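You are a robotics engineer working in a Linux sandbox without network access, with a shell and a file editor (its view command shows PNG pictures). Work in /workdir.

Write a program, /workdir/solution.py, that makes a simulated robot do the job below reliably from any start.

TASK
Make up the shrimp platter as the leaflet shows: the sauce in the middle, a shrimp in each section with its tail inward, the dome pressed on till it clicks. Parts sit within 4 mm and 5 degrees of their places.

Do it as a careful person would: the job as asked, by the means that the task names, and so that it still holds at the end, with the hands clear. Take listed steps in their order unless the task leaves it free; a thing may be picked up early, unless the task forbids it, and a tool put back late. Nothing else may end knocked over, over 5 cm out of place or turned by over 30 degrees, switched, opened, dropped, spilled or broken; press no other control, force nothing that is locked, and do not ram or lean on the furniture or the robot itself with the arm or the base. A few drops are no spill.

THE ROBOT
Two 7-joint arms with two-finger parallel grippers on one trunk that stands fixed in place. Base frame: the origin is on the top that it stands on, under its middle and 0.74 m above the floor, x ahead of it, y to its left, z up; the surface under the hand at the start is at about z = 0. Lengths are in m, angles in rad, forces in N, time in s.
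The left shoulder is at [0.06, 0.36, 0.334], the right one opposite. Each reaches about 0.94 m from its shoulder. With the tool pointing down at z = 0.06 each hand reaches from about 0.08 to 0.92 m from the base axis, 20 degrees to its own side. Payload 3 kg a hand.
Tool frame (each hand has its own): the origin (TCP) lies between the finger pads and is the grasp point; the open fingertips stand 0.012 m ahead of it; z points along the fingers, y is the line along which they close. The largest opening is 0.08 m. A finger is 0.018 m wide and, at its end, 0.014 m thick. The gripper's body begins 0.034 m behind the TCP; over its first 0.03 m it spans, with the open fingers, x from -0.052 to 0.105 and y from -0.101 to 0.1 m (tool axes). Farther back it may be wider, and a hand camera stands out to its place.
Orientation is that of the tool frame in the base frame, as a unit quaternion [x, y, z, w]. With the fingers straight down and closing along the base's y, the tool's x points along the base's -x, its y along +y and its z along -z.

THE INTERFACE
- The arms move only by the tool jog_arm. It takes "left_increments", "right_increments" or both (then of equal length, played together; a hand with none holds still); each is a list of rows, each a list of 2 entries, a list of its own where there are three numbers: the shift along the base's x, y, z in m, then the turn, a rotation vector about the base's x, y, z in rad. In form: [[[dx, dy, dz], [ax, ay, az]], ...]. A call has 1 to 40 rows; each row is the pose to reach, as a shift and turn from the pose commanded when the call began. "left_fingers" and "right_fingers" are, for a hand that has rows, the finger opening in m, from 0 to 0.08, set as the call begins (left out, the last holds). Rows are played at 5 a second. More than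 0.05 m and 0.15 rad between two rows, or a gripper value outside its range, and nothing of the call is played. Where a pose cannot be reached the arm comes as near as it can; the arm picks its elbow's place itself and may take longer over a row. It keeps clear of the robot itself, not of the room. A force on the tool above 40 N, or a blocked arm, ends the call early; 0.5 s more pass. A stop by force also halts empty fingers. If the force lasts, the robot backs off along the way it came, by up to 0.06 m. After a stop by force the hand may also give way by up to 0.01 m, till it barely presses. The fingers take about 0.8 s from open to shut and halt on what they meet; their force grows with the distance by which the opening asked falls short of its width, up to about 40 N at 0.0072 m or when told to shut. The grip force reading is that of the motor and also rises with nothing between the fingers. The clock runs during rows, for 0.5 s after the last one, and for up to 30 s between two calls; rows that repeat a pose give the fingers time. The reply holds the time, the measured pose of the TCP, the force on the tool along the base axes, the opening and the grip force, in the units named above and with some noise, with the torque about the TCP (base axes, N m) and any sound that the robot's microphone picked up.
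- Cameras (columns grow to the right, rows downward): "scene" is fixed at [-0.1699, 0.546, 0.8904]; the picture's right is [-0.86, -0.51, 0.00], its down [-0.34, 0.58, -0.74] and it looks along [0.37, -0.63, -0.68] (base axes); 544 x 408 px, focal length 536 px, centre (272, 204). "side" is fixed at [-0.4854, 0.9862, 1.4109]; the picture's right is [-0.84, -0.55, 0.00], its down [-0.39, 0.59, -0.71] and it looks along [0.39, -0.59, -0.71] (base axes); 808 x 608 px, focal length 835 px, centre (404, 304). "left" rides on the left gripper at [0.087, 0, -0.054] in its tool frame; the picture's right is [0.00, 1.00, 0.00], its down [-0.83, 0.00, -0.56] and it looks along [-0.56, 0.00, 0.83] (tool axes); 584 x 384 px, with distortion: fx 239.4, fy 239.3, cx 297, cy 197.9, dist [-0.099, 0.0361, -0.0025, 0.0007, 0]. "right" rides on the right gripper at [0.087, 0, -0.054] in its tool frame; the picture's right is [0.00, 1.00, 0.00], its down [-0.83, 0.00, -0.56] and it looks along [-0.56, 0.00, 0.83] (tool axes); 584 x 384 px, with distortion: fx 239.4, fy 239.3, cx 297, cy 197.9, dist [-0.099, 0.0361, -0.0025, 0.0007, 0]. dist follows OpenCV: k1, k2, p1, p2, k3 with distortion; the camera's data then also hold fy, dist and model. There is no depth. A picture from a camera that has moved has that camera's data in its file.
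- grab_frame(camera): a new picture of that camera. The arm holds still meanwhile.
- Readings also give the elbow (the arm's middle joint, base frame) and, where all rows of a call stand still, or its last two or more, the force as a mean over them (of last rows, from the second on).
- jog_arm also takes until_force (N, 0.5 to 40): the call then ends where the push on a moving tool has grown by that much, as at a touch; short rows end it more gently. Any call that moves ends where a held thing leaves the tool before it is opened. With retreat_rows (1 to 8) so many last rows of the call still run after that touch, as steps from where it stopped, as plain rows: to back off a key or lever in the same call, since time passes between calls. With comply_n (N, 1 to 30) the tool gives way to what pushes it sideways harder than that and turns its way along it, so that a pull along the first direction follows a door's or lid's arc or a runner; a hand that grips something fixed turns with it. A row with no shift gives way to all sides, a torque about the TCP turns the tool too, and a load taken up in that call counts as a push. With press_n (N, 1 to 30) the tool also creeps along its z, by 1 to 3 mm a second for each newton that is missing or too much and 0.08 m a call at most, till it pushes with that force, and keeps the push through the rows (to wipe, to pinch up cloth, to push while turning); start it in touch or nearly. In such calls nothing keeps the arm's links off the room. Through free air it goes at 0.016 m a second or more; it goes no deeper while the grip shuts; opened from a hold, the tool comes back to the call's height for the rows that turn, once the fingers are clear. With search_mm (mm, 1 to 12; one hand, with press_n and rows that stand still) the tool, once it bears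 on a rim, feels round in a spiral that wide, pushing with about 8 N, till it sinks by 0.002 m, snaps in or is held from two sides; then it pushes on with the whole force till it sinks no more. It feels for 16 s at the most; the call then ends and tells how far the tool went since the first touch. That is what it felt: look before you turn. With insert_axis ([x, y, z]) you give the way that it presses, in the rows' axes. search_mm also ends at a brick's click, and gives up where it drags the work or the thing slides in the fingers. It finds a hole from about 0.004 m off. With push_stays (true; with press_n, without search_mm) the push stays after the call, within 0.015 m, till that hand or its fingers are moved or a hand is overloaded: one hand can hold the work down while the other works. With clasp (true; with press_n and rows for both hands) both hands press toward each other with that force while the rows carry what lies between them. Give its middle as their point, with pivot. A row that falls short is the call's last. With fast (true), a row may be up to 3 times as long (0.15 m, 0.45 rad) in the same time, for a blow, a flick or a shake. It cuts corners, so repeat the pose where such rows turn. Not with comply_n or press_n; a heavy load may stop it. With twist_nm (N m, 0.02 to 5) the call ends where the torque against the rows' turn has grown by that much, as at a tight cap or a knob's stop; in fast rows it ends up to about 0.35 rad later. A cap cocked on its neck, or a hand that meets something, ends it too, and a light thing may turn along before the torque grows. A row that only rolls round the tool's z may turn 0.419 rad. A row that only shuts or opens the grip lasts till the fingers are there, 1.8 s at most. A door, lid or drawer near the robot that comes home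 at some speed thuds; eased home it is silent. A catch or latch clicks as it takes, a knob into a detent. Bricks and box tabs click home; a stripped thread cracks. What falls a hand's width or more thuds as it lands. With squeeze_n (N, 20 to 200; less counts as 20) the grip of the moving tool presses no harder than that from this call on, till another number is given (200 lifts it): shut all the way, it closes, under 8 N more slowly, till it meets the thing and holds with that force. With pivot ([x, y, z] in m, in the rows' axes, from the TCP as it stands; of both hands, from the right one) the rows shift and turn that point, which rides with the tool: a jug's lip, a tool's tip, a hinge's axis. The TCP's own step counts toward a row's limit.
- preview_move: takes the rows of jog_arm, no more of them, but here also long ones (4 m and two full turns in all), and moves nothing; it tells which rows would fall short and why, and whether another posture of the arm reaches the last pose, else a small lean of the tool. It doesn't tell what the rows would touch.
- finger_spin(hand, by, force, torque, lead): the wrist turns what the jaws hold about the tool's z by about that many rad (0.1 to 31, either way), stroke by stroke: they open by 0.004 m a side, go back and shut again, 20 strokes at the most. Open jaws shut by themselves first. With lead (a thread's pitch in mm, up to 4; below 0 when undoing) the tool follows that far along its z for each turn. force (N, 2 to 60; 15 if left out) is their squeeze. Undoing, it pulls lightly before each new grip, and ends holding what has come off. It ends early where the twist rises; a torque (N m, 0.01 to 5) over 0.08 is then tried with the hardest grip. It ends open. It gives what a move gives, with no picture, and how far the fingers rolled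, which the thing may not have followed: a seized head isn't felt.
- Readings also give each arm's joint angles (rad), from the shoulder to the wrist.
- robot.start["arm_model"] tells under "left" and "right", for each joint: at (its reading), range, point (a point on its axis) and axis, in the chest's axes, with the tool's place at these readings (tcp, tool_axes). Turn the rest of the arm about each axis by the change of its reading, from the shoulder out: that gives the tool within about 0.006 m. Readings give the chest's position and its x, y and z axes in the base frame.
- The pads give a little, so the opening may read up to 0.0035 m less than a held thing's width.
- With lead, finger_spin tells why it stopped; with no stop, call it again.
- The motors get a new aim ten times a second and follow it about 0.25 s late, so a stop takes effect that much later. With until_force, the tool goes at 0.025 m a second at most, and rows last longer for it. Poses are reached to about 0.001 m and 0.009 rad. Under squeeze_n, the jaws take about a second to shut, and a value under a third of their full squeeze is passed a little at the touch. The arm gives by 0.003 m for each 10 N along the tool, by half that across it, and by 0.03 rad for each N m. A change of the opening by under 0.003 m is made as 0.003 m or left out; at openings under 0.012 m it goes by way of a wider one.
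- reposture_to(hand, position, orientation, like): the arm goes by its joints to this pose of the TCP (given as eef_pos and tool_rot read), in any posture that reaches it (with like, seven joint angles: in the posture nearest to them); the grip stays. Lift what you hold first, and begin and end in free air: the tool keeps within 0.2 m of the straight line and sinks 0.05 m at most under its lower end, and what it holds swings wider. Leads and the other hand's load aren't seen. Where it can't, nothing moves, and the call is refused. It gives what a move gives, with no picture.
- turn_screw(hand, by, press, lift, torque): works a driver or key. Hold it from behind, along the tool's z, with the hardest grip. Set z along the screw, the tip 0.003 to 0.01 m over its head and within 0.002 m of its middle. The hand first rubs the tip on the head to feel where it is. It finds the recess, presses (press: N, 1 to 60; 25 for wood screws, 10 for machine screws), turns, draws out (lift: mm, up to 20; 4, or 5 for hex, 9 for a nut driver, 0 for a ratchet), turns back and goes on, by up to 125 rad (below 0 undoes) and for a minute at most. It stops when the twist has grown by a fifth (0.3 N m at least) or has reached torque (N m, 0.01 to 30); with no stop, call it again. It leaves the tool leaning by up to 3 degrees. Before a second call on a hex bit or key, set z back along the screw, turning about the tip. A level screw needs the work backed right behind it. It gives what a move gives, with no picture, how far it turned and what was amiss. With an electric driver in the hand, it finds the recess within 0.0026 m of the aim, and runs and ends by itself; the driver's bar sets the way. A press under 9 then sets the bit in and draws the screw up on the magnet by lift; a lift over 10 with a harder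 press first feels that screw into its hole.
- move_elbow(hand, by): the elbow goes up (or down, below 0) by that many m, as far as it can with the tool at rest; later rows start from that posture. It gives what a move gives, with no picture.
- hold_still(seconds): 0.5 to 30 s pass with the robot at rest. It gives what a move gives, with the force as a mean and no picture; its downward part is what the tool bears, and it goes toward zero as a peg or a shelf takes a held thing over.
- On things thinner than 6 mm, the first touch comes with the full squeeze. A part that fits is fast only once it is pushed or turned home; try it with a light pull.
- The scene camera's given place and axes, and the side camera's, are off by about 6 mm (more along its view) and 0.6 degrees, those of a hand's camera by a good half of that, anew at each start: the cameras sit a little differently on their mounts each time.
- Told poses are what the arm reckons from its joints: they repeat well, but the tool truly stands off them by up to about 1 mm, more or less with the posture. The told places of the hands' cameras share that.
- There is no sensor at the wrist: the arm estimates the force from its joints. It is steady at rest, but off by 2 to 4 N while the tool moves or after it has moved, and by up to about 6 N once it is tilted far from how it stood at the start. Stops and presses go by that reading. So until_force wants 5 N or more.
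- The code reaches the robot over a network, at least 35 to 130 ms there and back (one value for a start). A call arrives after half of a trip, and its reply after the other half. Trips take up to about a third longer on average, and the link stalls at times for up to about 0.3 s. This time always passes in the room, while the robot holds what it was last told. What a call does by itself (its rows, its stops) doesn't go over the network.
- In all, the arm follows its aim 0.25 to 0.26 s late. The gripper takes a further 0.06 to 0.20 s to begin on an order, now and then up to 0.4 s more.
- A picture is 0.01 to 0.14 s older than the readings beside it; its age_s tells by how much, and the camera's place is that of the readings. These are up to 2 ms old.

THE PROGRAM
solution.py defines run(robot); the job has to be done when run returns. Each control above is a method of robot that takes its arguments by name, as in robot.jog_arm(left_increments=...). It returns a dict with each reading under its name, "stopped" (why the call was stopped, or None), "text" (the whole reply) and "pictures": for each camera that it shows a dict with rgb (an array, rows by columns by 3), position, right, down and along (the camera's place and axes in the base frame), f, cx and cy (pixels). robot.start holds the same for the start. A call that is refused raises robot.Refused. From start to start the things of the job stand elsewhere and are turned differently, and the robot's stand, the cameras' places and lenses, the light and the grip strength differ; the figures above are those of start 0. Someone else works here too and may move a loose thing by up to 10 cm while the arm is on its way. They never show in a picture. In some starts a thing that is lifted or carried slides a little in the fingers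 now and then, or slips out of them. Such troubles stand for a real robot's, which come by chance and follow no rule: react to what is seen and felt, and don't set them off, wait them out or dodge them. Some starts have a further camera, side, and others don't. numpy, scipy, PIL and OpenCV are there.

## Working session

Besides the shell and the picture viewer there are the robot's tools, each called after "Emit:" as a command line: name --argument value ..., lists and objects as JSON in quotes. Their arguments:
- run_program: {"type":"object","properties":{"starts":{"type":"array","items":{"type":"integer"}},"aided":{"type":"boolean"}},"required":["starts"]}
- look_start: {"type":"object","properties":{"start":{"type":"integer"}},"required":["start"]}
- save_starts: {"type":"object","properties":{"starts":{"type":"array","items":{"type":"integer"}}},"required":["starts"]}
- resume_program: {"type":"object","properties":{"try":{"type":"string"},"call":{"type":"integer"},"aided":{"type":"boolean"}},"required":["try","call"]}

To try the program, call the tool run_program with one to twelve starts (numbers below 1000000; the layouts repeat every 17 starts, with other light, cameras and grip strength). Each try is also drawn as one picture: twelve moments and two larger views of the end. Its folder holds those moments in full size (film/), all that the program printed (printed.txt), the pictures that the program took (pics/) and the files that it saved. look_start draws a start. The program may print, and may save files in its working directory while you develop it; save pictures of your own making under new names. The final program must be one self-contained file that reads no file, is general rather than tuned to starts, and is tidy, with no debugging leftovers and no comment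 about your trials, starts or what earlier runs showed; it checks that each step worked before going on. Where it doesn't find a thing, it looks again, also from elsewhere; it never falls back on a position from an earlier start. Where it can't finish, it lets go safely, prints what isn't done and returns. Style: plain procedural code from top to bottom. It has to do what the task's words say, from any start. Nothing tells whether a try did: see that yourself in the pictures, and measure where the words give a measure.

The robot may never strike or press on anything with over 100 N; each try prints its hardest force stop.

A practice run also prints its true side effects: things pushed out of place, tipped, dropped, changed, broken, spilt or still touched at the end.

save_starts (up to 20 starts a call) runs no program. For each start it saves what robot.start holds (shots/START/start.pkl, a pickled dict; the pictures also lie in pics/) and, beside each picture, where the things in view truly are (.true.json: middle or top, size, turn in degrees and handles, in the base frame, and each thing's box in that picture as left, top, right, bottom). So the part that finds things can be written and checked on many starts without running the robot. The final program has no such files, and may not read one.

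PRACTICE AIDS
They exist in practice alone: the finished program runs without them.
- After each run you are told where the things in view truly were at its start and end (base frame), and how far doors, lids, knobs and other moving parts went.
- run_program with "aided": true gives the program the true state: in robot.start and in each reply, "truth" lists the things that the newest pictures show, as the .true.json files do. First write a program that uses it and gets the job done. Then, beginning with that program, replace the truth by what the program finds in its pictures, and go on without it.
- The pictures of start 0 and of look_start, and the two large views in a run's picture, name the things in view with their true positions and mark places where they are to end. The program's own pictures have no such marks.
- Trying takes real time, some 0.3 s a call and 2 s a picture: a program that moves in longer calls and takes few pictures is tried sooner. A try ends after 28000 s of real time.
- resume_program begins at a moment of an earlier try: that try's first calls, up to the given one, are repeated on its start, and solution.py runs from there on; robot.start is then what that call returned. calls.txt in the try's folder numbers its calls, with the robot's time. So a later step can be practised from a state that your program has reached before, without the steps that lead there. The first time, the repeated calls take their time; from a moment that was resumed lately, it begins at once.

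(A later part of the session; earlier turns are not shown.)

```bash
cd /workdir/dev && cat p7_job.py dbg.py sub.py
```

```text
# ---------------------------------------------------------------- the job

def easiest_place(job, hand, grip, poses):
    """Of some poses for a held thing, the one that the hand sets it down in most easily: cost, pose, posture."""
    best = (np.inf, None, None)
    for pose in poses:
        p, R = tool_for(pose, grip)
        if not rise_for(job, job.held and job.held.thing, p + hand_points(grip)[1][8:] @ R.T, -0.002):
            cost, q = approach_posture(job, hand, p, R, 0.06 * UP)
            if cost < best[0]:
                best = cost, pose, q
    return best


def check_placed(job, hand, thing):
    picture = take_picture(job, hand)
    locate_platter(job, [picture])
    locate(job, [picture], thing)


def put_cup(job):
    """The sauce cup goes into the well in the middle."""
    cup = job.cup
    for _ in range(4):
        if cup_is_in(job):
            break
        wells = [level_pose(job.platter, 0.007, yaw) for yaw in np.arange(8) * np.pi / 4]
        held = take(job, cup, lambda hand, grip, q: easiest_place(job, hand, grip, wells[::2])[0])
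        lift(job)
        cost, well, q = easiest_place(job, held.hand, held.grip, wells)
        carry_over(job, well, q)
        look_at_load(job)
        lower(job, *tool_to_place(job, level_pose(job.platter, 0.0065, cup.pose[3])))
        release(job, held.grip.opening)
        check_placed(job, held.hand, cup)
    if not cup_is_in(job):
        raise Trouble('the sauce cup does not sit in the middle')


def lay_in_section(job, place, q):
    held = job.held
    carry_over(job, place, q)
    look_at_load(job)
    lower(job, *tool_to_place(job, min(sections(job), key=lambda section: norm((section - place)[:2]))))
    release(job, 0.026)
    check_placed(job, held.hand, held.thing)


def free_spots(job):
    """Level spots with nothing near them, those between the board's middle and the table's first."""
    around = grid((0, 0), (0.05, 0.05), 0.01).reshape(-1, 2)
    spots = grid((0.32, 0), (0.1, 0.4), 0.02).reshape(-1, 2)
    heights = ground(job, spots[:, None] + around, job.held.thing)
    free = (np.ptp(heights, axis=1) == 0) & (heights[:, 0] < 0.01) & ~cluttered(job, spots)
    return sorted(np.c_[spots, heights[:, 0]][free], key=lambda spot: norm(spot[:2] - job.board.middle / 2 - [0.16, 0]))[::3]


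def lay_aside(job):
    """Lays the held shrimp flat on a free spot, where it is easy to get at."""
    held, shrimp = job.held, job.held.thing
    for spot in free_spots(job):
        yaws = job.random.uniform(0, np.pi / 4) + np.arange(8) * np.pi / 4
        poses = [level_pose(spot, spot[2], yaw) for yaw in yaws]
        handy = [pose for pose in poses if any(easiest_place(job, held.hand, grip, [pose])[0] < 2
                                               for grip in shrimp.kind.grips if grip.use == 'turn')]
        cost, pose, q = easiest_place(job, held.hand, held.grip, handy or poses)
        if cost < 3:
            break
    else:
        raise Trouble('there is no free spot to lay a shrimp on')
    carry_over(job, pose, q)
    p, R = tool_pose(job, held.hand)
    points = np.r_[placed(shrimp.pose, shrimp.kind.shapes[0].rings.reshape(-1, 3)), p + hand_points(held.grip)[0] @ R.T]
    lower(job, p + (pose[2] + 0.001 - points[:, 2].min()) * UP, R)
    release(job, held.grip.opening)
    shrimp.pose = pose


def turn_over(job):
    """Turns the held shrimp on past its edge, low over a free spot, and lets it tip onto its right side."""
    held, hand = job.held, job.held.hand
    underside = np.array([[0, 0, -1], [0.8, 0, -0.6], [-0.8, 0, -0.6], [0, 0.8, -0.6], [0, -0.8, -0.6]])
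    options = []
    for spot in free_spots(job)[:12]:
        for yaw in np.arange(12) * np.pi / 6:
            p, R = spot + 0.058 * UP, pointing_down(yaw, -1.53)
            cost, q = approach_posture(job, hand, p, R, 0.07 * UP)
            if cost < np.inf:
                P = ball_places(hand, q) - 0.07 * UP
                low = (P[:, None] + underside * BALLS[:, 3, None, None])[P[:, 2] < 0.2].reshape(-1, 3)
                if not (rise_for(job, held.thing, low, 0.003) or cluttered(job, low[:, :2]).any() or low[:, 1].min() < -0.6):
                    options.append((cost + 0.4 * norm(q - joints(job, hand)), p, R, q))
    if not options:
        raise Trouble('there is no room to turn a shrimp over')
    _, p, R, q = min(options, key=lambda option: option[0])
    carry(job, p + 0.07 * UP, R, q)
    slide(job, hand, p, R, step=0.005, until_force=10)
    set_fingers(job, hand, 0.04)
    job.held = None
    slide(job, hand, p + 0.09 * UP, R)
    shrimp = held.thing
    shrimp.kind, shrimp.pose = A_SHRIMP, level_pose(p, p[2] - 0.058, np.arctan2(R[1, 2], R[0, 2]) - np.pi / 2)


def can_be_dragged(job, shrimp):
    ahead = placed(shrimp.pose, shrimp.kind.columns[:, :3]) + drag_way(shrimp)
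    return (off_centre(job, shrimp) > 0.15 and on_table(job, ahead[None, :, :2]).all()
            and ground(job, ahead[:, :2], shrimp).max() < shrimp.pose[2] + 0.003)


def put_shrimp(job, shrimp):
    """Takes a shrimp and brings it one step on: into a section if the grip allows that."""
    places, known = free_sections(job, shrimp), {}

    def best_section(hand, grip):
        key = hand, grip.pitch, grip.axes.tobytes()
        if grip.use == 'place' and key not in known:
            known[key] = easiest_place(job, hand, grip, places)
        return known[key] if grip.use == 'place' else (np.inf, None, None)

    def onward(hand, grip, q):
        if grip.use == 'drag' and not can_be_dragged(job, shrimp):
            return np.inf
        return min(best_section(hand, grip)[0], 4) * (grip.use != 'turn')
    held = take(job, shrimp, onward)
    lift(job)
    cost, place, q = best_section(held.hand, held.grip)
    up_in_hand = axes_of(shrimp.pose)[:, 2] @ tool_pose(job, held.hand)[1]
    if held.grip.use == 'turn':
        turn_over(job)
    elif cost < np.inf and up_in_hand @ tool_for(place, held.grip)[1][2] > np.cos(0.14):
        lay_in_section(job, place, q)
    else:
        lay_aside(job)


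def turn_of(job, shrimp):
    """Shrimps astray on the platter go first, then the others from the board's middle out, the stubborn ones last."""
    tries = sum(norm(p[:2] - shrimp.pose[:2]) < 0.03 for _, p, _ in job.tried)
    astray = shrimp.measured and off_centre(job, shrimp) < 0.16
    return tries // 3, not astray, off_centre(job, shrimp) < 0.16, norm(shrimp.pose[:2] - job.board.middle)


def put_shrimps(job):
    """A shrimp goes into each section; then all of them and the cup are measured from several sides."""
    checked = True
    for _ in range(24):
        loose = [shrimp for shrimp in job.shrimps if not shrimp_is_in(job, shrimp)]
        if loose:
            checked = False
            try:
                put_shrimp(job, min(loose, key=lambda shrimp: turn_of(job, shrimp)))
            except OutOfReach:
                if len(loose) == 1:
                    raise
        elif not checked:
            check_platter(job, look_at_platter(job, 'left') + look_at_platter(job, 'right'))
            put_cup(job)
            checked = True
        elif len(job.shrimps) == 8:
            return
        else:
            raise Trouble(f'only {len(job.shrimps)} shrimps are seen')
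    raise Trouble('the shrimps do not come to lie in their places')


def dome_way(job, hand, q, place):
    """The cost of carrying the dome from a posture to over a place, and the tool's pose there."""
    R = link_frames(hand, q)[-1][1]
    p = level_pose(place, A_DOME.carried + 0.071)[:3] - 0.0085 * R[:, 2]
    best = (np.inf, p, R)
    for turn in (0, -0.6, 0.6, -1.2, 1.2):
        cost = level_way(job, hand, q, p, about('z', turn) @ R, A_DOME.radius)[0]
        if cost < best[0]:
            best = cost, p, about('z', turn) @ R
        if cost < 1:
            break
    return best


def take_dome(job, place):
    take(job, job.dome, lambda hand, grip, q: dome_way(job, hand, q, place)[0])


def carry_dome(job, place):
    """Lifts the held dome, levels it and carries it over a place."""
    hand, dome = job.held.hand, job.dome
    if dome.pose[2] < A_DOME.carried - 0.015:
        lift(job)
    slide(job, hand, *tool_to_place(job, level_pose(dome.pose, A_DOME.carried, dome.pose[3])))
    follow_hold(job)
    carry(job, *dome_way(job, hand, joints(job, hand), place)[1:], None)


def put_dome_back(job):
    carry_dome(job, job.dome_place)
    lower(job, *tool_to_place(job, level_pose(job.dome_place, 0, job.dome.pose[3])))
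    release(job, job.held.grip.opening)


def dome_sits(job, height):
    return off_centre(job, job.dome) < 0.004 and lean_of(job.dome.pose) < 0.04 and job.dome.pose[2] < height


def set_dome_on(job):
    """The dome goes on the filled platter and stays in the hand."""
    job.dome_place = job.dome.pose
    take_dome(job, job.platter)
    carry_dome(job, job.platter)
    look_at_load(job)
    lower(job, *tool_to_place(job, level_pose(job.platter, 0.014, job.dome.pose[3])))


def press_dome(job):
    """Presses the held dome down till it clicks, lets go and looks at how it sits."""
    held = job.held
    p, R = tool_pose(job, held.hand)
    for force in (26, 30):
        if not job.clicked:
            command(job, 'jog_arm', **still_rows(held.hand, 15), press_n=force, insert_axis=[0, 0, -1])
            job.clicked = 'snap' in job.now.get('heard', '')
    slide(job, held.hand, p, R)
    release(job, held.grip.opening)
    locate(job, [take_picture(job, held.hand)], job.dome)
    if not (job.clicked and dome_sits(job, 0.018)):
        raise Trouble('the dome has not clicked home')


def let_go(job):
    """Puts back what a hand still holds, and lifts both hands."""
    held = job.held
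    if held is not None:
        p, R = held.taken
        try:
            command(job, 'hold_still', seconds=0.5)
            follow_hold(job)
            if held.thing is job.dome:
                put_dome_back(job)
            else:
                carry(job, p - 0.07 * R[:, 2], R, approach_posture(job, held.hand, p, R, -0.07 * R[:, 2])[1])
        except (Trouble, job.robot.Refused):
            p, R = tool_pose(job, held.hand)
            p[2] = 0.02
        if job.held is not None:
            feel_down(job, held.hand, p, R)
        set_fingers(job, held.hand, held.grip.opening)
        job.held = None
    for hand in SIDE:
        height = tool_pose(job, hand)[0][2]
        if height < 0.14:
            draw_back(job, hand, 0.15 - height)


def still_to_do(job):
    """What is missing under the dome."""
    empty = 8 - sum(shrimp_is_in(job, shrimp) for shrimp in job.shrimps)
    return (['the sauce cup is not in the middle'] * (job.cup is None or not cup_is_in(job))
            + [f'{empty} of the sections lack a shrimp that lies right'] * (empty > 0))


def make_up_platter(job):
    """Does what is left of the job, as the table looks now."""
    pictures = look_over_table(job)
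    if job.dome_place is not None and off_centre(job, job.dome) < 0.26:
        take_dome(job, job.dome_place)
        if not dome_sits(job, 0.022):
            put_dome_back(job)
            raise Trouble('the dome lay askew')
    else:
        find_the_rest(job, pictures)
        put_cup(job)
        put_shrimps(job)
        set_dome_on(job)
    press_dome(job)


def run(robot):
    job = SimpleNamespace(robot=robot, now=robot.start, random=np.random.default_rng(0), looks=0, tried=[],
                          wood={}, mount={hand: np.zeros(6) for hand in SIDE}, held=None, clicked=False,
                          board=None, cup=None, shrimps=[], dome=None, dome_place=None,
                          leaflet=SimpleNamespace(foot=np.array([0.48, 0, 0]), yaw=0.0, half_width=1.0))
    for hand, side in SIDE.items():
        p, R = tool_pose(job, hand)
        slide(job, hand, np.array([0.42, side * max(0.25, side * p[1]), 0.4]), R, step=0.04)
    for _ in range(ROUNDS):
        try:
            make_up_platter(job)
            print('The shrimp platter is made up and its dome has clicked home.')
            return
        except (Trouble, robot.Refused) as trouble:
            print(f'{trouble}; looking again')
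            let_go(job)
    print('Not done:', '; '.join(still_to_do(job) + ['the dome is not pressed home']))


# ======== development logging only
import pickle, time, traceback, builtins
ROUNDS = 5
LOG = open('log.txt', 'w'); NPIC = [0]; JOB = [None]; NCALL = [0]
np.set_printoptions(precision=1, suppress=True, linewidth=200)
def log(*a):
    builtins.print('[%d]' % NCALL[0], *a, file=LOG, flush=True)
def print(*a):
    builtins.print(*a); log('PRINT', *a)
def true_of(job, thing):
    T = [o for o in job.truth if {'shrimp': 'cooked', 'sauce cup': 'cocktail', 'dome': 'dome'}[thing.kind.name] in o['name']]
    if not T: return ''
    o = min(T, key=lambda o: norm(o['centre'] - middle(thing)))
    return 'err %s yaw %.1f tilt %d' % ((middle(thing) - o['centre']) * 1000, wrap(np.degrees(thing.pose[3]) - o['yaw'], 360) if thing.kind is A_SHRIMP else 0, o['tilt'])
def show(pose): return '(%.4f %.4f %.4f y%.1f l%.1f)' % (*pose[:3], np.degrees(wrap(pose[3])), np.degrees(lean_of(pose)))
_command = command
def command(job, control, **a):
    JOB[0] = job; NCALL[0] += 1
    try: r = _command(job, control, **a)
    except job.robot.Refused as e:
        NCALL[0] -= 1; log('  REFUSED', control, str(e)[:110], np.array(a.get('like', []))); raise
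    snd = r.get('heard', ''); st = r['stopped'] or ''
    if (st and 'as much as was asked' not in st) or snd or (st and a.get('until_force') != 5): log('  STOP', control, st[:80], repr(snd), {k: v for k, v in a.items() if 'increments' not in k and k not in ('position', 'orientation', 'like')})
    if 'press_n' in a: log(' press z', [round(r[h + '_eef_pos'][2] * 1000, 1) for h in SIDE], [r[h + '_force'] for h in SIDE])
    return r
_read = read_picture
def read_picture(job, hand, shot):
    p = _read(job, hand, shot); p.n = NPIC[0]; NPIC[0] += 1; return p
def take_picture(job, hand):
    command(job, 'hold_still', seconds=0.5); NCALL[0] += 1
    r = job.robot.grab_frame(camera=hand); job.truth = r.get('truth', [])
    r['now'] = {k: v for k, v in job.now.items() if k not in ('pictures', 'truth', 'arm_model')}
    shot = r['pictures'][hand]; raw = shot['rgb']; shot['rgb'] = cv2.imencode('.png', raw)[1]
    r['state'] = {k: getattr(job, k, None) for k in ('mount', 'wood', 'platter', 'leaflet', 'board')}; r['held'] = job.held and (job.held.inside, job.held.thing.kind.name, job.held.thing.kind is AN_UPTURNED_SHRIMP)
    pickle.dump(r, open('p%03d.pkl' % NPIC[0], 'wb')); shot['rgb'] = raw
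    return read_picture(job, hand, shot)
_fit = fit; LAST = [0]
def fit(pictures, shapes, pose, free, reaches=(8, 5, 3, 2)):
    r = _fit(pictures, shapes, pose, free, reaches); LAST[:] = r[1], r[0]; return r
_ft = fit_thing; BEST = [0]
def fit_thing(*a):
    r = _ft(*a); BEST[0] = max(BEST[0], r[0]); return r
_locate = locate
def locate(job, pictures, thing):
    b = thing.pose; BEST[0] = 0
    try: _locate(job, pictures, thing)
    finally:
        rel = ''
        if off_centre(job, thing) < 0.13:
            s = min(sections(job), key=lambda s: norm(s[:2] - thing.pose[:2])) if thing.kind is A_SHRIMP else job.platter
            rel = 'REL %s %.1f' % ((middle(thing) - s[:3])[:2] @ about('z', s[3])[:2, :2] * 1000, np.degrees(wrap(thing.pose[3] - s[3])) * (thing.kind is A_SHRIMP))
        log(' locate', thing.kind.name + 'UP' * (thing.kind is AN_UPTURNED_SHRIMP), 'pic', [p.n for p in pictures], show(thing.pose), 'moved %.1f share %.2f' % (norm(b[:3] - thing.pose[:3]) * 1000, BEST[0]), true_of(job, thing) if len(pictures) == 1 else '', rel)
_lp = locate_platter
def locate_platter(job, pictures):
    b = job.platter
    try: _lp(job, pictures)
    finally: log(' platter pic', [p.n for p in pictures], show(job.platter), (job.platter - b)[:2] * 1000, 'share %.2f' % LAST[0])
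_fh = follow_hold
def follow_hold(job, picture=None):
    _fh(job); b = job.held.thing.pose; t = job.held.thing
    if picture is not None:
        m = middle(t); pre = true_of(job, t); _fh(job, picture); R = tool_pose(job, job.held.hand)[1]
        seen = SimpleNamespace(kind=t.kind, pose=LAST[1]); d = shift_of(t.kind, seen.pose, b)
        log(' in hand pic', picture.n, t.kind.name, 'shift %.1f' % (d * 1000), 'APPLIED' * int(d > 0.0025 and LAST[0] > 0.7), 'lean %.1f share %.2f' % (np.degrees(lean_of(seen.pose)), LAST[0]), 'gap %.1f' % (job.now[job.held.hand + '_finger_gap'] * 1000), '| before', pre, '| seen', true_of(job, seen))
_cg = choose_grip
def choose_grip(job, thing, onward, tried):
    t = time.process_time(); hand, g, q = _cg(job, thing, onward, tried); p, R, c = grip_place(job, thing, g)
    log('choose', thing.kind.name, show(thing.pose), hand, g.use, g.point * 1000, 'op %.0f dir %.0f pitch %.0f follow %.2f cost %.1f rise %.1f t %.1f' % (g.opening * 1000, np.degrees(np.arctan2(g.axes[1, 1], g.axes[0, 1])), np.degrees(g.pitch), g.follow, c, 1000 * (p - tool_for(thing.pose, g)[0])[2], time.process_time() - t), q)
    return hand, g, q
_fd = feel_down
def feel_down(job, hand, p, R):
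    s = _fd(job, hand, p, R); log(' feel %.1f' % (s * 1000), (tool_pose(job, hand)[0] - p) @ R * 1000, 'z %.1f' % (tool_pose(job, hand)[0][2] * 1000), 'F', np.array(job.now[hand + '_force'])); return s
_sl = slide
def slide(job, hand, p, R, *a, **k):
    s = _sl(job, hand, p, R, *a, **k)
    if s > 0.005 and not job.now['stopped']: log('  SHORT %.1f' % (s * 1000), [l[:200] for l in job.now['text'].split('\n') if ': [' not in l and len(l) > 40])
    return s
_sf = set_fingers
def set_fingers(job, hand, o):
    g = _sf(job, hand, o); log(' fingers %.1f -> %.1f  %.0f N' % (o * 1000, g * 1000, job.now[hand + '_gripper_force'])); return g
_lw = level_way
def level_way(job, *a):
    r = _lw(job, *a)
    if job.held and (r[0] > 1): log('  way cost %.1f' % r[0], len(r[1] or []))
    return r
_ir = in_reach
def in_reach(job, hand, p, R):
    NCALL[0] += 1; ok = _ir(job, hand, p, R)
    if not ok: log(' NOT IN REACH', job.robot.preview_move(**rows_to(job, hand, p, R, 0.01))['text'][:300]); NCALL[0] += 1
    return ok
_sv = find_the_rest
def find_the_rest(job, pictures):
    log('survey'); _sv(job, pictures)
    log(' found', len(job.shrimps), 'upturned', sum(s.kind is not A_SHRIMP for s in job.shrimps), 'platter', show(job.platter), 'board', job.board.middle * 1000, job.board.half * 2000, 'mount', job.mount['left'] * 1000, job.mount['right'] * 1000)
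def verdict(job):
    T = job.truth; P = [o for o in T if 'blue shrimp' in o['name']]
    if not P: return
    c = np.array(P[0]['centre']); out = []
    for o in T:
        d = np.array(o['centre']) - c
        if 'cooked' in o['name']:
            a = np.radians(P[0]['yaw']) + np.round((np.arctan2(d[1], d[0]) - np.radians(P[0]['yaw'])) / (np.pi / 4)) * np.pi / 4
            e = (d @ about('z', a) - [0.0867, 0.002, 0.003]) * 1000
            out.append('%.1f/%d/%d' % (norm(e), wrap(o['yaw'] - np.degrees(a), 360), o['tilt']))
        elif 'cocktail' in o['name'] or 'dome' in o['name']: out.append('%s %.1f z%d' % (o['name'][-4:], norm(d[:2]) * 1000, o['centre'][2] * 1000))
    print('VERDICT', ' '.join(out))
_run = run
def run(robot):
    t = time.process_time()
    try: _run(robot)
    except Exception: print(traceback.format_exc()[-900:])
    job = JOB[0]
    if getattr(job, 'truth', None): verdict(job)
    pickle.dump({k: getattr(job, k, None) for k in ('platter',)}, open('end.pkl', 'wb'))
    print('calls', NCALL[0], 'pics', NPIC[0], 'time %.0f cpu %.0f' % (job.now['time'], time.process_time() - t))
def sub(f,*pairs):
    s=open('/workdir/dev/'+f).read()
    for a,b in zip(pairs[::2],pairs[1::2]):
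        assert s.count(a)==1,(f,a,s.count(a))
        s=s.replace(a,b)
    open('/workdir/dev/'+f,'w').write(s)
def cut(f,first,last,new):
    s=open('/workdir/dev/'+f).read(); i=s.index(first); j=s.index(last,i) if last else len(s)
    open('/workdir/dev/'+f,'w').write(s[:i]+new+s[j:])
```

```bash
cd /workdir/dev && cat p3_see.py p4_find.py; cat build.sh off.py; ls ../runs | tail -20
```

```text
# ---------------------------------------------------------------- pictures and outlines

def circles(*rings):
    """Level rings, one for each (radius, height)."""
    angle = np.linspace(0, 2 * np.pi, 72, endpoint=False)
    return np.array([np.c_[r * np.cos(angle), r * np.sin(angle), np.full(72, z)] for r, z in rings])


def shrimp_rings():
    """Cross-sections from head to tail: inner x, y, outer x, y, height of the middle, half thickness (mm)."""
    cuts = np.array([[8.4, -13.5, 24.8, -19.4, 7.4, 7.9], [7.7, -11.2, 28.3, -10.4, 8.2, 9.2],
                     [7.4, -6.1, 26, 2, 8.2, 8.8], [5.9, -3.1, 20.5, 10.3, 8.1, 8.5],
                     [1.3, 0.8, 10.8, 17.2, 7.7, 8.4], [-2.3, 1.8, -1, 18.5, 7, 7.5],
                     [-6, 1.8, -9.2, 16.6, 6.4, 6.6], [-10.9, -0.1, -18.1, 10.8, 5.7, 5.8],
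                     [-14.1, -2, -21.6, 5.1, 4.6, 4.7], [-16.5, -5.3, -24.6, -3.4, 4, 3.4],
                     [-15.5, -9.4, -27.8, -12.1, 4.2, 2.4], [-14.7, -13.9, -27, -17.5, 2.2, 0.9]]) / 1000
    inner, outer = cuts[:, None, [0, 1, 4]], cuts[:, None, [2, 3, 4]]
    angle = np.linspace(0, 2 * np.pi, 24, endpoint=False)[:, None]
    return (inner + outer) / 2 + (outer - inner) / 2 * np.cos(angle) + cuts[:, 5, None, None] * np.sin(angle) * UP


# A shape is a chain of rings, with the tone in which it stands out and the least step of that tone at its edge.
# Its pose is x, y, z of the middle of its foot, the turn about its own axis, and its lean about x and y.
SHRIMP = SimpleNamespace(rings=shrimp_rings(), tone='pink', step=0.04)
UPTURNED = SimpleNamespace(rings=SHRIMP.rings * [1, -1, -1] + 0.016 * UP, tone='pink', step=0.04)
PLATTER = SimpleNamespace(rings=circles((0.120, 0), (0.134, 0.014), (0.120, 0.024)), tone='blue', step=0.15)
CUP_LID = SimpleNamespace(rings=circles((0.0277, 0.0363), (0.0277, 0.0368)), tone='white', step=0.1)
DOME_RIM = SimpleNamespace(rings=circles((0.130, 0), (0.130, 0.007)), tone='white', step=0.04)
DOME_KNOB = SimpleNamespace(rings=circles((0.013, 0.066), (0.015, 0.084)), tone='white', step=0.06)
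# The entries of a pose that a fit may change.
ACROSS, FLAT, ROUND, FREE = [0, 1], [0, 1, 3], [0, 1, 2, 4, 5], [0, 1, 2, 3, 4, 5]


def axes_of(pose):
    return Rotation.from_rotvec([pose[4], pose[5], 0]).as_matrix() @ about('z', pose[3])


def placed(pose, points):
    return pose[:3] + np.asarray(points) @ axes_of(pose).T


def lean_of(pose):
    return norm(pose[4:])


def read_picture(job, hand, shot):
    """A picture with its tones against the table's wood, and a mask of the part that the hand doesn't hide."""
    rgb = cv2.GaussianBlur(shot['rgb'].astype(np.float32), (0, 0), 0.7)
    log = np.log(rgb + 6)
    if hand not in job.wood:
        yellow = (log[..., 0] - log[..., 2])[:260]
        job.wood[hand] = np.median(log[:260][yellow > np.percentile(yellow, 65)], 0)
    red, green, blue = np.moveaxis(log - job.wood[hand], 2, 0)
    red += np.clip((rgb[..., 0] - 235) / 15, 0, 1) * np.maximum(green - red, 0)  # red is the first to burn out
    picture = SimpleNamespace(
        mount=job.mount[hand], position=np.array(shot['position']),
        axes=Rotation.from_matrix(np.c_[shot['right'], shot['down'], shot['along']]).as_matrix(),
        focal=np.array([shot['f'], shot.get('fy', shot['f'])]), centre=np.array([shot['cx'], shot['cy']]) - 0.5,
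        dist=shot.get('dist', np.zeros(5)), rgb=rgb, white=log.min(2) - job.wood[hand].min(), blue=blue - red,
        pink=red - 1.5 * green + 0.5 * blue, free=np.zeros(rgb.shape[:2], np.float32))
    picture.free[3:-3, 3:-3] = 1
    p, R = tool_pose(job, hand)
    half = job.now[hand + '_finger_gap'] / 2
    parts = [[[x, s * (half + y), z] for x in (-0.013, 0.013)
              for y, z in ((-0.004, 0.015), (0.017, 0.015), (-0.004, -0.034), (0.04, -0.034))] for s in (-1, 1)]
    parts += [[[x, y, z] for x in (-0.02, 0.03) for y in (edge, edge + 0.04) for z in (-0.032, -0.06)]
              for edge in (-0.08, -0.04, 0, 0.04)]
    for part in parts:
        corners = project(picture, p + np.array(part) @ R.T)
        cv2.fillConvexPoly(picture.free, cv2.convexHull(corners.round().astype(np.int32)), 0)
    return picture


def take_picture(job, hand):
    command(job, 'hold_still', seconds=0.5)
    return read_picture(job, hand, job.robot.grab_frame(camera=hand)['pictures'][hand])


def look_from(job, hand, camera, yaw, pitch):
    """A list with a picture from this place of the camera; it is empty if the arm can't get there."""
    R = pointing_down(yaw, pitch)
    cost, q = easiest_posture(job, hand, camera - R @ CAMERA_ON_TOOL, R)
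    if cost > 6:
        return []
    travel(job, hand, q)
    if job.now[hand + '_finger_gap'] < 0.07:
        set_fingers(job, hand, 0.08)
    return [take_picture(job, hand)]


def project(picture, P):
    """Pixel places of points; picture.mount tells how the camera truly sits, as a shift and a turn."""
    local = (P - picture.position) @ picture.axes - picture.mount[:3]
    local = local @ Rotation.from_rotvec(picture.mount[3:]).as_matrix()
    xy = local[..., :2] / np.maximum(local[..., 2:], 0.01)
    x, y = xy[..., 0], xy[..., 1]
    k1, k2, p1, p2, k3 = picture.dist
    r2 = np.minimum(x * x + y * y, 4)
    gain = 1 + r2 * (k1 + r2 * (k2 + r2 * k3))
    bent = np.stack([x * gain + 2 * p1 * x * y + p2 * (r2 + 2 * x * x),
                     y * gain + 2 * p2 * x * y + p1 * (r2 + 2 * y * y)], -1)
    return np.clip(picture.centre + picture.focal * bent, -3000, 3000)


def pixels(image, uv):
    uv = uv.astype(np.float32)
    return cv2.remap(image, uv[..., 0], uv[..., 1], cv2.INTER_LINEAR)


def outline(picture, shape, pose):
    """Points of a shape that lie on its outline in the picture, with their pixel places and outward normals."""
    count = shape.rings.shape[1]
    points = shape.rings.reshape(-1, 3)
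    uv = project(picture, placed(pose, points))
    hulls = [first + cv2.convexHull(uv[first:first + 2 * count].astype(np.float32), returnPoints=False)[:, 0]
             for first in range(0, len(points) - count, count)]
    found = []
    for hull in hulls:
        after = np.roll(hull, -1)
        sides = uv[after] - uv[hull]
        length = norm(sides, axis=1) + 1e-9
        along = np.r_[0, np.cumsum(length)]
        marks = np.arange(1e-6, along[-1], 2.0)
        k = np.searchsorted(along, marks) - 1
        part = ((marks - along[k]) / length[k])[:, None]
        found.append(np.c_[points[hull[k]] * (1 - part) + points[after[k]] * part,
                           uv[hull[k]] + sides[k] * part, sides[k, ::-1] * [1, -1] / length[k, None]])
    found = np.concatenate(found)
    found = found[pixels(picture.free, found[None, :, 3:5])[0] > 0.99]
    for hull in hulls:
        normals = (np.roll(uv[hull], -1, 0) - uv[hull])[:, ::-1] * [1, -1]
        found = found[((found[:, 3:5] + 0.3 * found[:, 5:]) @ normals.T > (uv[hull] * normals).sum(1)).any(1)]
    found = found[::1 + len(found) // 300]
    return found[:, :3], found[:, 3:5], found[:, 5:]


def find_edges(picture, shape, pose, reach):
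    """For each point of the outline: the edge within reach pixels across it, and whether that edge is clear."""
    points, uv, normals = outline(picture, shape, pose)
    if not len(points):
        return points, uv, normals, np.zeros(0, bool)
    across = np.arange(-reach - 4, reach + 4.01, 0.25)
    lines = uv[:, None] + across[:, None] * normals[:, None]
    tone = pixels(getattr(picture, shape.tone), lines)
    if shape.tone == 'pink':
        tone = np.minimum(tone, np.percentile(tone[:, :8], 60))
    step = ndimage.correlate1d(tone, np.r_[np.ones(10), 0, -np.ones(10)] / 10, axis=1)[:, 12:-12]
    rough = across[12:-12][(step * np.exp(-0.2 * (across[12:-12] / reach) ** 2)).argmax(1)]
    colour = pixels(picture.rgb, lines)
    if shape.tone == 'pink':
        colour -= 0.8 * colour.mean(2, keepdims=True)
    slope = norm(colour[:, 4:] - colour[:, :-4], axis=2) * np.exp(-0.5 * ((across[2:-2] - rough[:, None]) / 1.7) ** 2)
    fine = across[2:-2][slope.argmax(1)]
    return points, uv + fine[:, None] * normals, normals, step.max(1) > shape.step


def misses(picture, pose, edges):
    points, uv, normals, clear = edges
    return ((project(picture, placed(pose, points)) - uv) * normals).sum(1)[clear]


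def softened(errors, scale):
    """Errors that count less and less as they grow beyond a scale."""
    return np.sign(errors) * scale * np.sqrt(np.log1p((errors / scale) ** 2))


def fit(pictures, shapes, pose, free, reaches=(8, 5, 3, 2)):
    """Moves the free entries of a pose till the outline lies on the edges; also returns the share of it that does.

    Blur and shadows make a shrimp look thicker or thinner all round; that swell is found along with its pose.
    """
    pose, swell = np.array(pose, float), 0.0
    pairs = [(picture, shape) for picture in pictures for shape in shapes]
    unit = np.array([0.001, 0.001, 0.001, 0.04, 0.04, 0.04])[free]
    stiffness = np.r_[np.full(len(free), 0.2), 1 if shapes[0].tone == 'pink' else 100]
    for reach in reaches:
        edges = [find_edges(picture, shape, pose, reach) for picture, shape in pairs]
        if sum(edge[3].sum() for edge in edges) < 20:
            return pose, 0.0

        def errors(change):
            trial = pose.copy()
            trial[free] += change[:-1] * unit
            off = np.concatenate([misses(pair[0], trial, edge) for pair, edge in zip(pairs, edges)]) + change[-1]
            return np.r_[softened(off, 0.25 * reach), stiffness * change]
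        change = least_squares(errors, np.zeros(len(free) + 1), max_nfev=12).x
        pose[free] += change[:-1] * unit
        swell = change[-1]
    edges = [find_edges(picture, shape, pose, 4) for picture, shape in pairs]
    near = sum((abs(misses(pair[0], pose, edge) + swell) < 1.1).sum() for pair, edge in zip(pairs, edges))
    return pose, near / max(sum(len(edge[0]) for edge in edges), 40)


# ---------------------------------------------------------------- finding the things

def grid(middle, half, cell):
    """x, y of the cells of a map."""
    xs, ys = (np.arange(m - h, m + h + cell / 2, cell) for m, h in zip(middle, half))
    return np.stack(np.meshgrid(xs, ys, indexing='ij'), -1)


TABLE_CELL = 0.002
TABLE = grid((0.35, 0.06), (0.39, 0.74), TABLE_CELL)


def plan_view(pictures, tone, cells, height):
    """A tone on a level plane, and where it was seen; steep views count most."""
    P = np.dstack([cells, np.full(cells.shape[:2], height)])
    total = weights = 0
    for picture in pictures:
        uv = project(picture, P)
        rays = P - picture.position
        weight = (pixels(picture.free, uv) > 0.99) * (rays[..., 2] / norm(rays, axis=2)) ** 16
        total = total + weight * pixels(getattr(picture, tone), uv)
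        weights = weights + weight
    return (total / (weights + 1e-12)).astype(np.float32), weights > 1e-6


def match(view, seen, inside, around, faint):
    """How well a view is high on one mask and low on the other, from -1 to 1; contrast under faint counts less."""
    def mean(image, mask):
        return cv2.filter2D(image, -1, (mask / mask.sum()).astype(np.float32), borderType=cv2.BORDER_CONSTANT)
    high, low = mean(view, inside), mean(view, around)
    spread = (mean(view ** 2, inside) + mean(view ** 2, around)) / 2 - ((high + low) / 2) ** 2
    score = (high - low) / 2 / np.sqrt(np.maximum(spread, 0) + faint ** 2)
    return score * (mean(seen.astype(np.float32), inside | around) > 0.8)


def band(inner, outer, size, cell):
    radius = norm(grid((0, 0), [cell * round(size / cell)] * 2, cell), axis=2)
    return (radius >= inner) & (radius < outer)


def best_cell(score, cells):
    return cells[np.unravel_index(score.argmax(), score.shape)], score.max()


def level_pose(xy, z=0.0, yaw=0.0):
    return np.array([xy[0], xy[1], z, yaw, 0, 0])


def on_table(job, cells):
    """The cells that lie before the leaflet and the wall and beside the robot."""
    clear = room_gap(job, np.dstack([cells, np.zeros(cells.shape[:2])])) > 0.008
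    return clear & (beside_feet(cells) > -0.005) & (norm(cells, axis=2) > 0.055)


def find_leaflet(job, pictures):
    """The foot of the leaflet: a straight edge from wood to paper, 0.42 m long, with blue print behind it."""
    blue, seen = plan_view(pictures, 'blue', TABLE, 0.0)
    paper = np.float32((blue > 0.2) & (blue < 0.8)) - np.float32(blue > 0.8) * 0.5
    printed = np.roll(ndimage.uniform_filter(np.float32(blue > 0.8), (30, 200)), -25, axis=0) > 0.03
    likely = printed & (abs(TABLE[..., 0] - 0.49) < 0.15) & (abs(TABLE[..., 1]) < 0.55)
    best = (0.5, None)
    for yaw in np.radians(np.arange(-8, 8.1, 1)):
        x, y = np.moveaxis(grid((0, 0), (0.06, 0.26), TABLE_CELL) @ about('z', yaw)[:2, :2], 2, 0)
        inside = (x >= 0) & (x < 0.012) & (abs(y) < 0.21)
        around = (x > -0.012) & (x < 0.012) & (abs(y) < 0.25) & ~inside
        xy, score = best_cell(match(paper, seen, inside, around, 0.1) * likely, TABLE)
        if score > best[0]:
            best = score, SimpleNamespace(foot=np.r_[xy, 0], yaw=yaw, half_width=0.215)
    return best[1]


def spot_platter(job, pictures):
    cells = TABLE[::2, ::2]
    blue, seen = plan_view(pictures, 'blue', cells, 0.014)
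    score = match(np.clip(blue, 0, 1.5), seen, band(0.1, 0.13, 0.16, 0.004), band(0.138, 0.155, 0.16, 0.004), 0.5)
    xy, score = best_cell(score * on_table(job, cells), cells)
    if score < 0.5:
        raise Trouble('the platter is not seen')
    return level_pose(xy)


def section_angle(pictures, platter):
    """The direction of one of the platter's sections: halfway between two ribs."""
    angle = np.radians(np.arange(0, 360, 0.25))
    ring = np.c_[np.cos(angle), np.sin(angle), 0 * angle]
    P = platter[:3] + np.arange(0.045, 0.112, 0.002)[:, None, None] * ring + 0.0105 * UP
    profile = 0
    for picture in pictures:
        uv = project(picture, P)
        light = np.log(pixels(picture.rgb, uv).sum(2) + 20)
        plain = (pixels(picture.free, uv) > 0.99) & (pixels(picture.blue, uv) > 0.8)
        plain = ndimage.minimum_filter(plain, (3, 21), mode='wrap')
        slope = np.minimum(abs(np.roll(light, 1, 1) - np.roll(light, -1, 1)), 0.15) * plain
        profile = profile + slope.reshape(-1, 180).sum(0) / (plain.reshape(-1, 180).sum(0) + 10)
    return angle[ndimage.gaussian_filter1d(profile, 6, mode='wrap').argmax()] - np.pi / 8


def calibrate(job, pictures, platter):
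    """Finds how the cameras sit on the hands, from the platter's outline in views from several sides."""
    platter = platter.copy()
    mounts = [job.mount[hand] for hand in SIDE]
    expected = np.array([0.002, 0.002, 0.004, 0.006, 0.006, 0.006])
    for reach in (10, 6, 3, 2):
        edges = [find_edges(picture, PLATTER, platter, reach) for picture in pictures]

        def errors(x):
            platter[:2], mounts[0][:], mounts[1][:] = x[:2], x[2:8], x[8:]
            off = np.concatenate([misses(picture, platter, edge) for picture, edge in zip(pictures, edges)])
            return np.r_[0.25 * softened(off, 0.2 * reach), mounts[0] / expected, mounts[1] / expected]
        errors(least_squares(errors, np.r_[platter[:2], mounts[0], mounts[1]], x_scale=0.001, max_nfev=15).x)
    return platter


def bluer_than_wood(job, pictures, by):
    blue, seen = plan_view(pictures, 'blue', TABLE, 0.008)
    off_platter = norm(TABLE - job.platter[:2], axis=2) > 0.142
    return (cv2.medianBlur(blue, 5) > by) & seen & on_table(job, TABLE) & off_platter


def find_board(job, pictures):
    """The cutting board, as a rectangle."""
    patches, count = ndimage.label(ndimage.binary_opening(bluer_than_wood(job, pictures, 0.65), iterations=4))
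    boxes = [cv2.minAreaRect(TABLE[patches == k + 1].astype(np.float32)) for k in range(count)]
    boxes = [box for box in boxes if norm(np.sort(box[1]) - [0.255, 0.28]) < 0.05]
    if not boxes:
        return None
    middle, size, turn = min(boxes, key=lambda box: norm(np.sort(box[1]) - [0.255, 0.28]))
    return SimpleNamespace(middle=np.array(middle), half=np.array(size) / 2, axes=about('z', np.radians(turn))[:2, :2])


def find_clutter(job, pictures):
    """A map of what stands on the table and isn't part of the job."""
    other = bluer_than_wood(job, pictures, 0.25) & ~on_board(job.board, TABLE, 0.01)
    for thing in things(job):
        other &= norm(TABLE - thing.pose[:2], axis=2) > thing.kind.radius + 0.005
    return ndimage.binary_erosion(ndimage.binary_closing(other, iterations=10), iterations=4)


def on_board(board, xy, margin):
    return (abs((xy - board.middle) @ board.axes) < board.half + margin).all(-1)


def spot_cup(job, pictures, cells):
    white, seen = plan_view(pictures, 'white', cells, 0.042)
    score = match(white, seen, band(0.019, 0.026, 0.04, TABLE_CELL), band(0.03, 0.037, 0.04, TABLE_CELL), 0.1)
    xy, score = best_cell(score * on_table(job, cells), cells)
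    return [SimpleNamespace(kind=A_CUP, pose=level_pose(xy, 0.006))] if score > 0.5 else []


def spot_dome(job, pictures, cells):
    beside = band(0.116, 0.122, 0.14, TABLE_CELL) | band(0.132, 0.138, 0.14, TABLE_CELL)
    best = (0.8, [])
    for height in (0, 0.014, 0.028):
        white, seen = plan_view(pictures, 'white', cells, height + 0.005)
        rim = match(np.clip(white - cv2.GaussianBlur(white, (0, 0), 4), -0.15, 0.15), seen,
                    band(0.125, 0.129, 0.14, TABLE_CELL), beside, 0.01)
        white, seen = plan_view(pictures, 'white', cells, height + 0.08)
        knob = match(white, seen, band(0, 0.012, 0.03, TABLE_CELL), band(0.02, 0.028, 0.03, TABLE_CELL), 0.05)
        xy, score = best_cell((rim + ndimage.maximum_filter(knob, 3)) * on_table(job, cells), cells)
        if score > best[0]:
            best = score, [SimpleNamespace(kind=A_DOME, pose=level_pose(xy, height))]
    return best[1]


def plan_mask(shape, yaw):
    half = round(0.042 / TABLE_CELL)
    mask = np.zeros((2 * half + 1,) * 2, np.uint8)
    corners = ((shape.rings @ about('z', yaw).T)[..., 1::-1] / TABLE_CELL + half) * 16
    for k in range(len(corners) - 1):
        cv2.fillConvexPoly(mask, cv2.convexHull(corners[k:k + 2].reshape(-1, 2).astype(np.int32)), 1, shift=4)
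    return mask > 0


def spot_shrimps(job, pictures, cells, least=0.55):
    """What looks like a shrimp, either side up, the best first."""
    pink, seen = plan_view(pictures, 'pink', cells, 0.012)
    pink = np.clip(cv2.GaussianBlur(pink, (0, 0), 0.8), -0.1, 0.2)
    ways = [(kind, yaw) for kind in (A_SHRIMP, AN_UPTURNED_SHRIMP) for yaw in np.radians(np.arange(0, 360, 10))]
    score, way = np.zeros(pink.shape), np.zeros(pink.shape, int)
    for k, (kind, yaw) in enumerate(ways):
        mask = plan_mask(kind.shapes[0], yaw)
        around = (ndimage.distance_transform_edt(~mask) < 5) & ~ndimage.binary_dilation(mask)
        alike = match(pink, seen, ndimage.binary_erosion(mask), around, 0.03)
        way[alike > score] = k
        score = np.maximum(score, alike)
    score *= on_table(job, cells)
    found = []
    while score.max() > least:
        peak = np.unravel_index(score.argmax(), score.shape)
        kind, yaw = ways[way[peak]]
        found.append(SimpleNamespace(kind=kind, pose=level_pose(cells[peak], 0.005, yaw), measured=False))
        score[norm(cells - cells[peak], axis=2) < 0.028] = 0
    return found


#!/bin/bash
cd /workdir/dev; cat "$@" > ../solution.py; python -m pyflakes ../solution.py 2>/dev/null; python -m py_compile ../solution.py
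import common
from ev import *
def mkjob(s):
    T=common.truth(s); g=lambda n:[o for o in T if n in o['name']]
    job=SimpleNamespace(random=np.random.default_rng(0),tried=[],held=None)
    L=g('platter leaflet')[0]; job.leaflet=SimpleNamespace(foot=np.array([L['centre'][0]-0.0965,L['centre'][1],0]),yaw=0.0,half_width=0.215)
    P=g('blue shrimp')[0]; job.platter=level_pose(P['centre'],0,np.radians(P['yaw']))
    B=(g('cutting')+[dict(centre=[0.358,L['centre'][1]+0.09],size=[0.255,0.28],yaw=0)])[0]; job.board=SimpleNamespace(middle=np.array(B['centre'][:2]),half=np.array(B['size'][:2])/2,axes=about('z',np.radians(B['yaw']))[:2,:2])
    job.cup=SimpleNamespace(kind=A_CUP,pose=level_pose(job.platter,0.007)); job.cup0=g('cocktail')[0]
    job.dome=SimpleNamespace(kind=A_DOME,pose=level_pose(g('dome')[0]['centre']))
    job.shrimps=[SimpleNamespace(kind=A_SHRIMP,pose=level_pose(o['centre'],o['centre'][2]-0.008,np.radians(o['yaw'])),measured=True) for o in g('cooked')]
    job.clutter=np.zeros(TABLE.shape[:2],bool)
    job.now={h+'_joint angles':PARKED[0] for h in SIDE}
    return job
def desc(g): return '%s %s d%.0f p%.0f'%(g.use[0],(g.point[:2]*1000).round().astype(int),np.degrees(np.arctan2(g.axes[1,1],g.axes[0,1])),np.degrees(g.pitch))
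def options(job,sh,n=4,grips=None):
    out=[]; seen=set()
    for g in grips or sh.kind.grips:
        key=(g.point.tobytes(),g.axes.tobytes(),g.pitch)
        if key in seen: continue
        seen.add(key)
        p,R,c=grip_place(job,sh,g)
        if c==np.inf: continue
        for h in SIDE:
            e,q=approach_posture(job,h,p,R,-0.07*R[:,2])
            if e<np.inf:
                q0=easiest_posture(job,h,p,R)[1]; P=ball_places(h,q0[None])
                out.append((c+e,h,desc(g),gaps(h,q0,None) if 0 else '%.0f'%(robot_gap(h,P)[0]*1000),q0))
    out.sort(key=lambda a:a[0]); return out
if __name__=='__main__':
    for s in range(17):
        job=mkjob(s)
        for sh in job.shrimps:
            if sh.pose[0]<0.14 or room_gap(job,sh.pose[:3])<0.05:
                t=time.time(); o=options(job,sh)
                print(s,sh.pose[:2]*1000,round(np.degrees(sh.pose[3])),'n',len(o),' | '.join('%.1f %s %s gap %s'%(c,h[0],d,gp) for c,h,d,gp,q in o[:3]))
019_start7
019_start9
020_start7
021_start7
022_start1
022_start4
022_start7
023_start7
024_start7
025_start7
026_start7
027_start12
027_start2
027_start3
027_start7
027_start9
028_start9
029_start9
030_start9
031_start9
```

```bash
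cd /workdir/dev && for r in 027_start9 027_start7 027_start3 027_start12 027_start2 022_start4 022_start1; do echo $r; grep fingers ../runs/$r/log.txt | awk '$6>3 {printf "%s>%s:%s ", $3,$5,$6}'; echo; done; grep -i -h "broke" ../runs/*/*.txt | cut -c1-250 | sort | uniq -c | head; ls ../runs/027_start9 | grep -v pkl
```

```text
027_start9
51.0>54.8:25 16.5>19.8:11 16.5>17.6:6 16.5>18.5:15 16.5>19.6:20 16.5>19.6:21 16.5>19.6:23 17.5>18.9:12 14.4>17.6:20 16.5>20.2:15 16.5>19.6:22 16.5>19.8:14 20.4>22.0:8 16.5>19.6:21 16.5>19.6:19 16.5>19.6:19 16.5>19.8:22 16.5>19.4:22 16.5>19.6:20 16.5>19.6:19 16.5>19.8:25 16.5>19.6:23 16.5>19.6:24 16.5>19.6:23 16.5>19.8:15 16.5>19.4:19 16.5>19.6:23 16.5>19.8:24 17.5>18.7:8 14.4>17.8:20 16.5>19.8:25 16.5>19.8:22 16.5>19.8:23 16.5>19.8:24 17.5>18.5:7 14.4>17.4:22 16.5>19.8:22 16.5>19.8:22 jog_arm>in:row 14.4>15.4:8 11.3>14.5:22 
027_start7
51.0>55.5:16 16.5>20.1:16 16.5>20.1:16 16.5>20.1:15 16.5>20.1:15 16.5>19.8:15 17.5>18.6:5 14.4>17.7:14 16.5>20.1:15 16.5>20.1:14 16.5>19.8:14 17.5>18.6:5 14.4>18.0:14 16.5>20.1:15 20.0>29.1:24 
027_start3
51.0>55.1:22 16.5>19.7:16 16.5>19.7:17 16.5>20.1:10 16.5>20.1:12 16.5>19.7:18 16.5>19.7:19 16.5>20.2:10 21.0>22.1:4 17.9>20.7:15 16.5>19.7:17 16.5>19.7:17 20.0>28.9:25 
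027_start12
51.0>55.4:17 16.5>20.5:11 16.5>20.1:16 16.5>19.8:15 17.5>18.8:6 14.4>17.8:16 16.5>20.5:11 16.5>20.8:12 49.5>50.5:4 46.4>48.8:11 the>has:slipped 49.5>49.8:5 46.4>48.2:10 16.5>20.1:16 16.5>20.1:11 16.5>19.8:15 16.5>20.5:11 20.0>29.0:26 
027_start2
51.0>55.0:20 16.5>19.8:18 16.5>19.9:18 16.5>19.9:17 16.5>19.8:19 16.5>19.2:15 the>has:slipped 16.5>19.6:16 16.5>19.3:16 16.5>19.9:13 16.5>19.9:18 16.5>19.9:12 20.0>29.0:31 
022_start4
51.0>55.0:23 16.5>20.0:18 16.5>20.0:12 16.5>19.8:15 16.5>20.0:16 16.5>20.0:18 16.5>19.8:15 16.5>19.8:18 16.5>20.0:19 16.5>18.4:7 the>has:slipped 16.5>19.8:15 17.5>18.6:8 14.4>17.7:20 16.5>19.8:21 16.5>19.8:18 20.0>28.8:36 
022_start1
51.0>55.3:12 16.5>20.5:12 17.5>19.1:4 16.5>20.4:12 16.5>20.2:10 16.5>20.3:10 16.5>20.2:9 16.5>20.4:12 16.5>20.5:9 16.5>20.2:12 16.5>20.3:12 16.5>20.2:10 16.5>20.3:10 16.5>20.5:12 17.5>18.9:4 14.4>18.1:13 16.5>20.2:11 16.5>20.4:11 16.5>20.3:13 20.0>29.0:22 
calls.txt
film
film.png
log.txt
pics
printed.txt
solution.py
```

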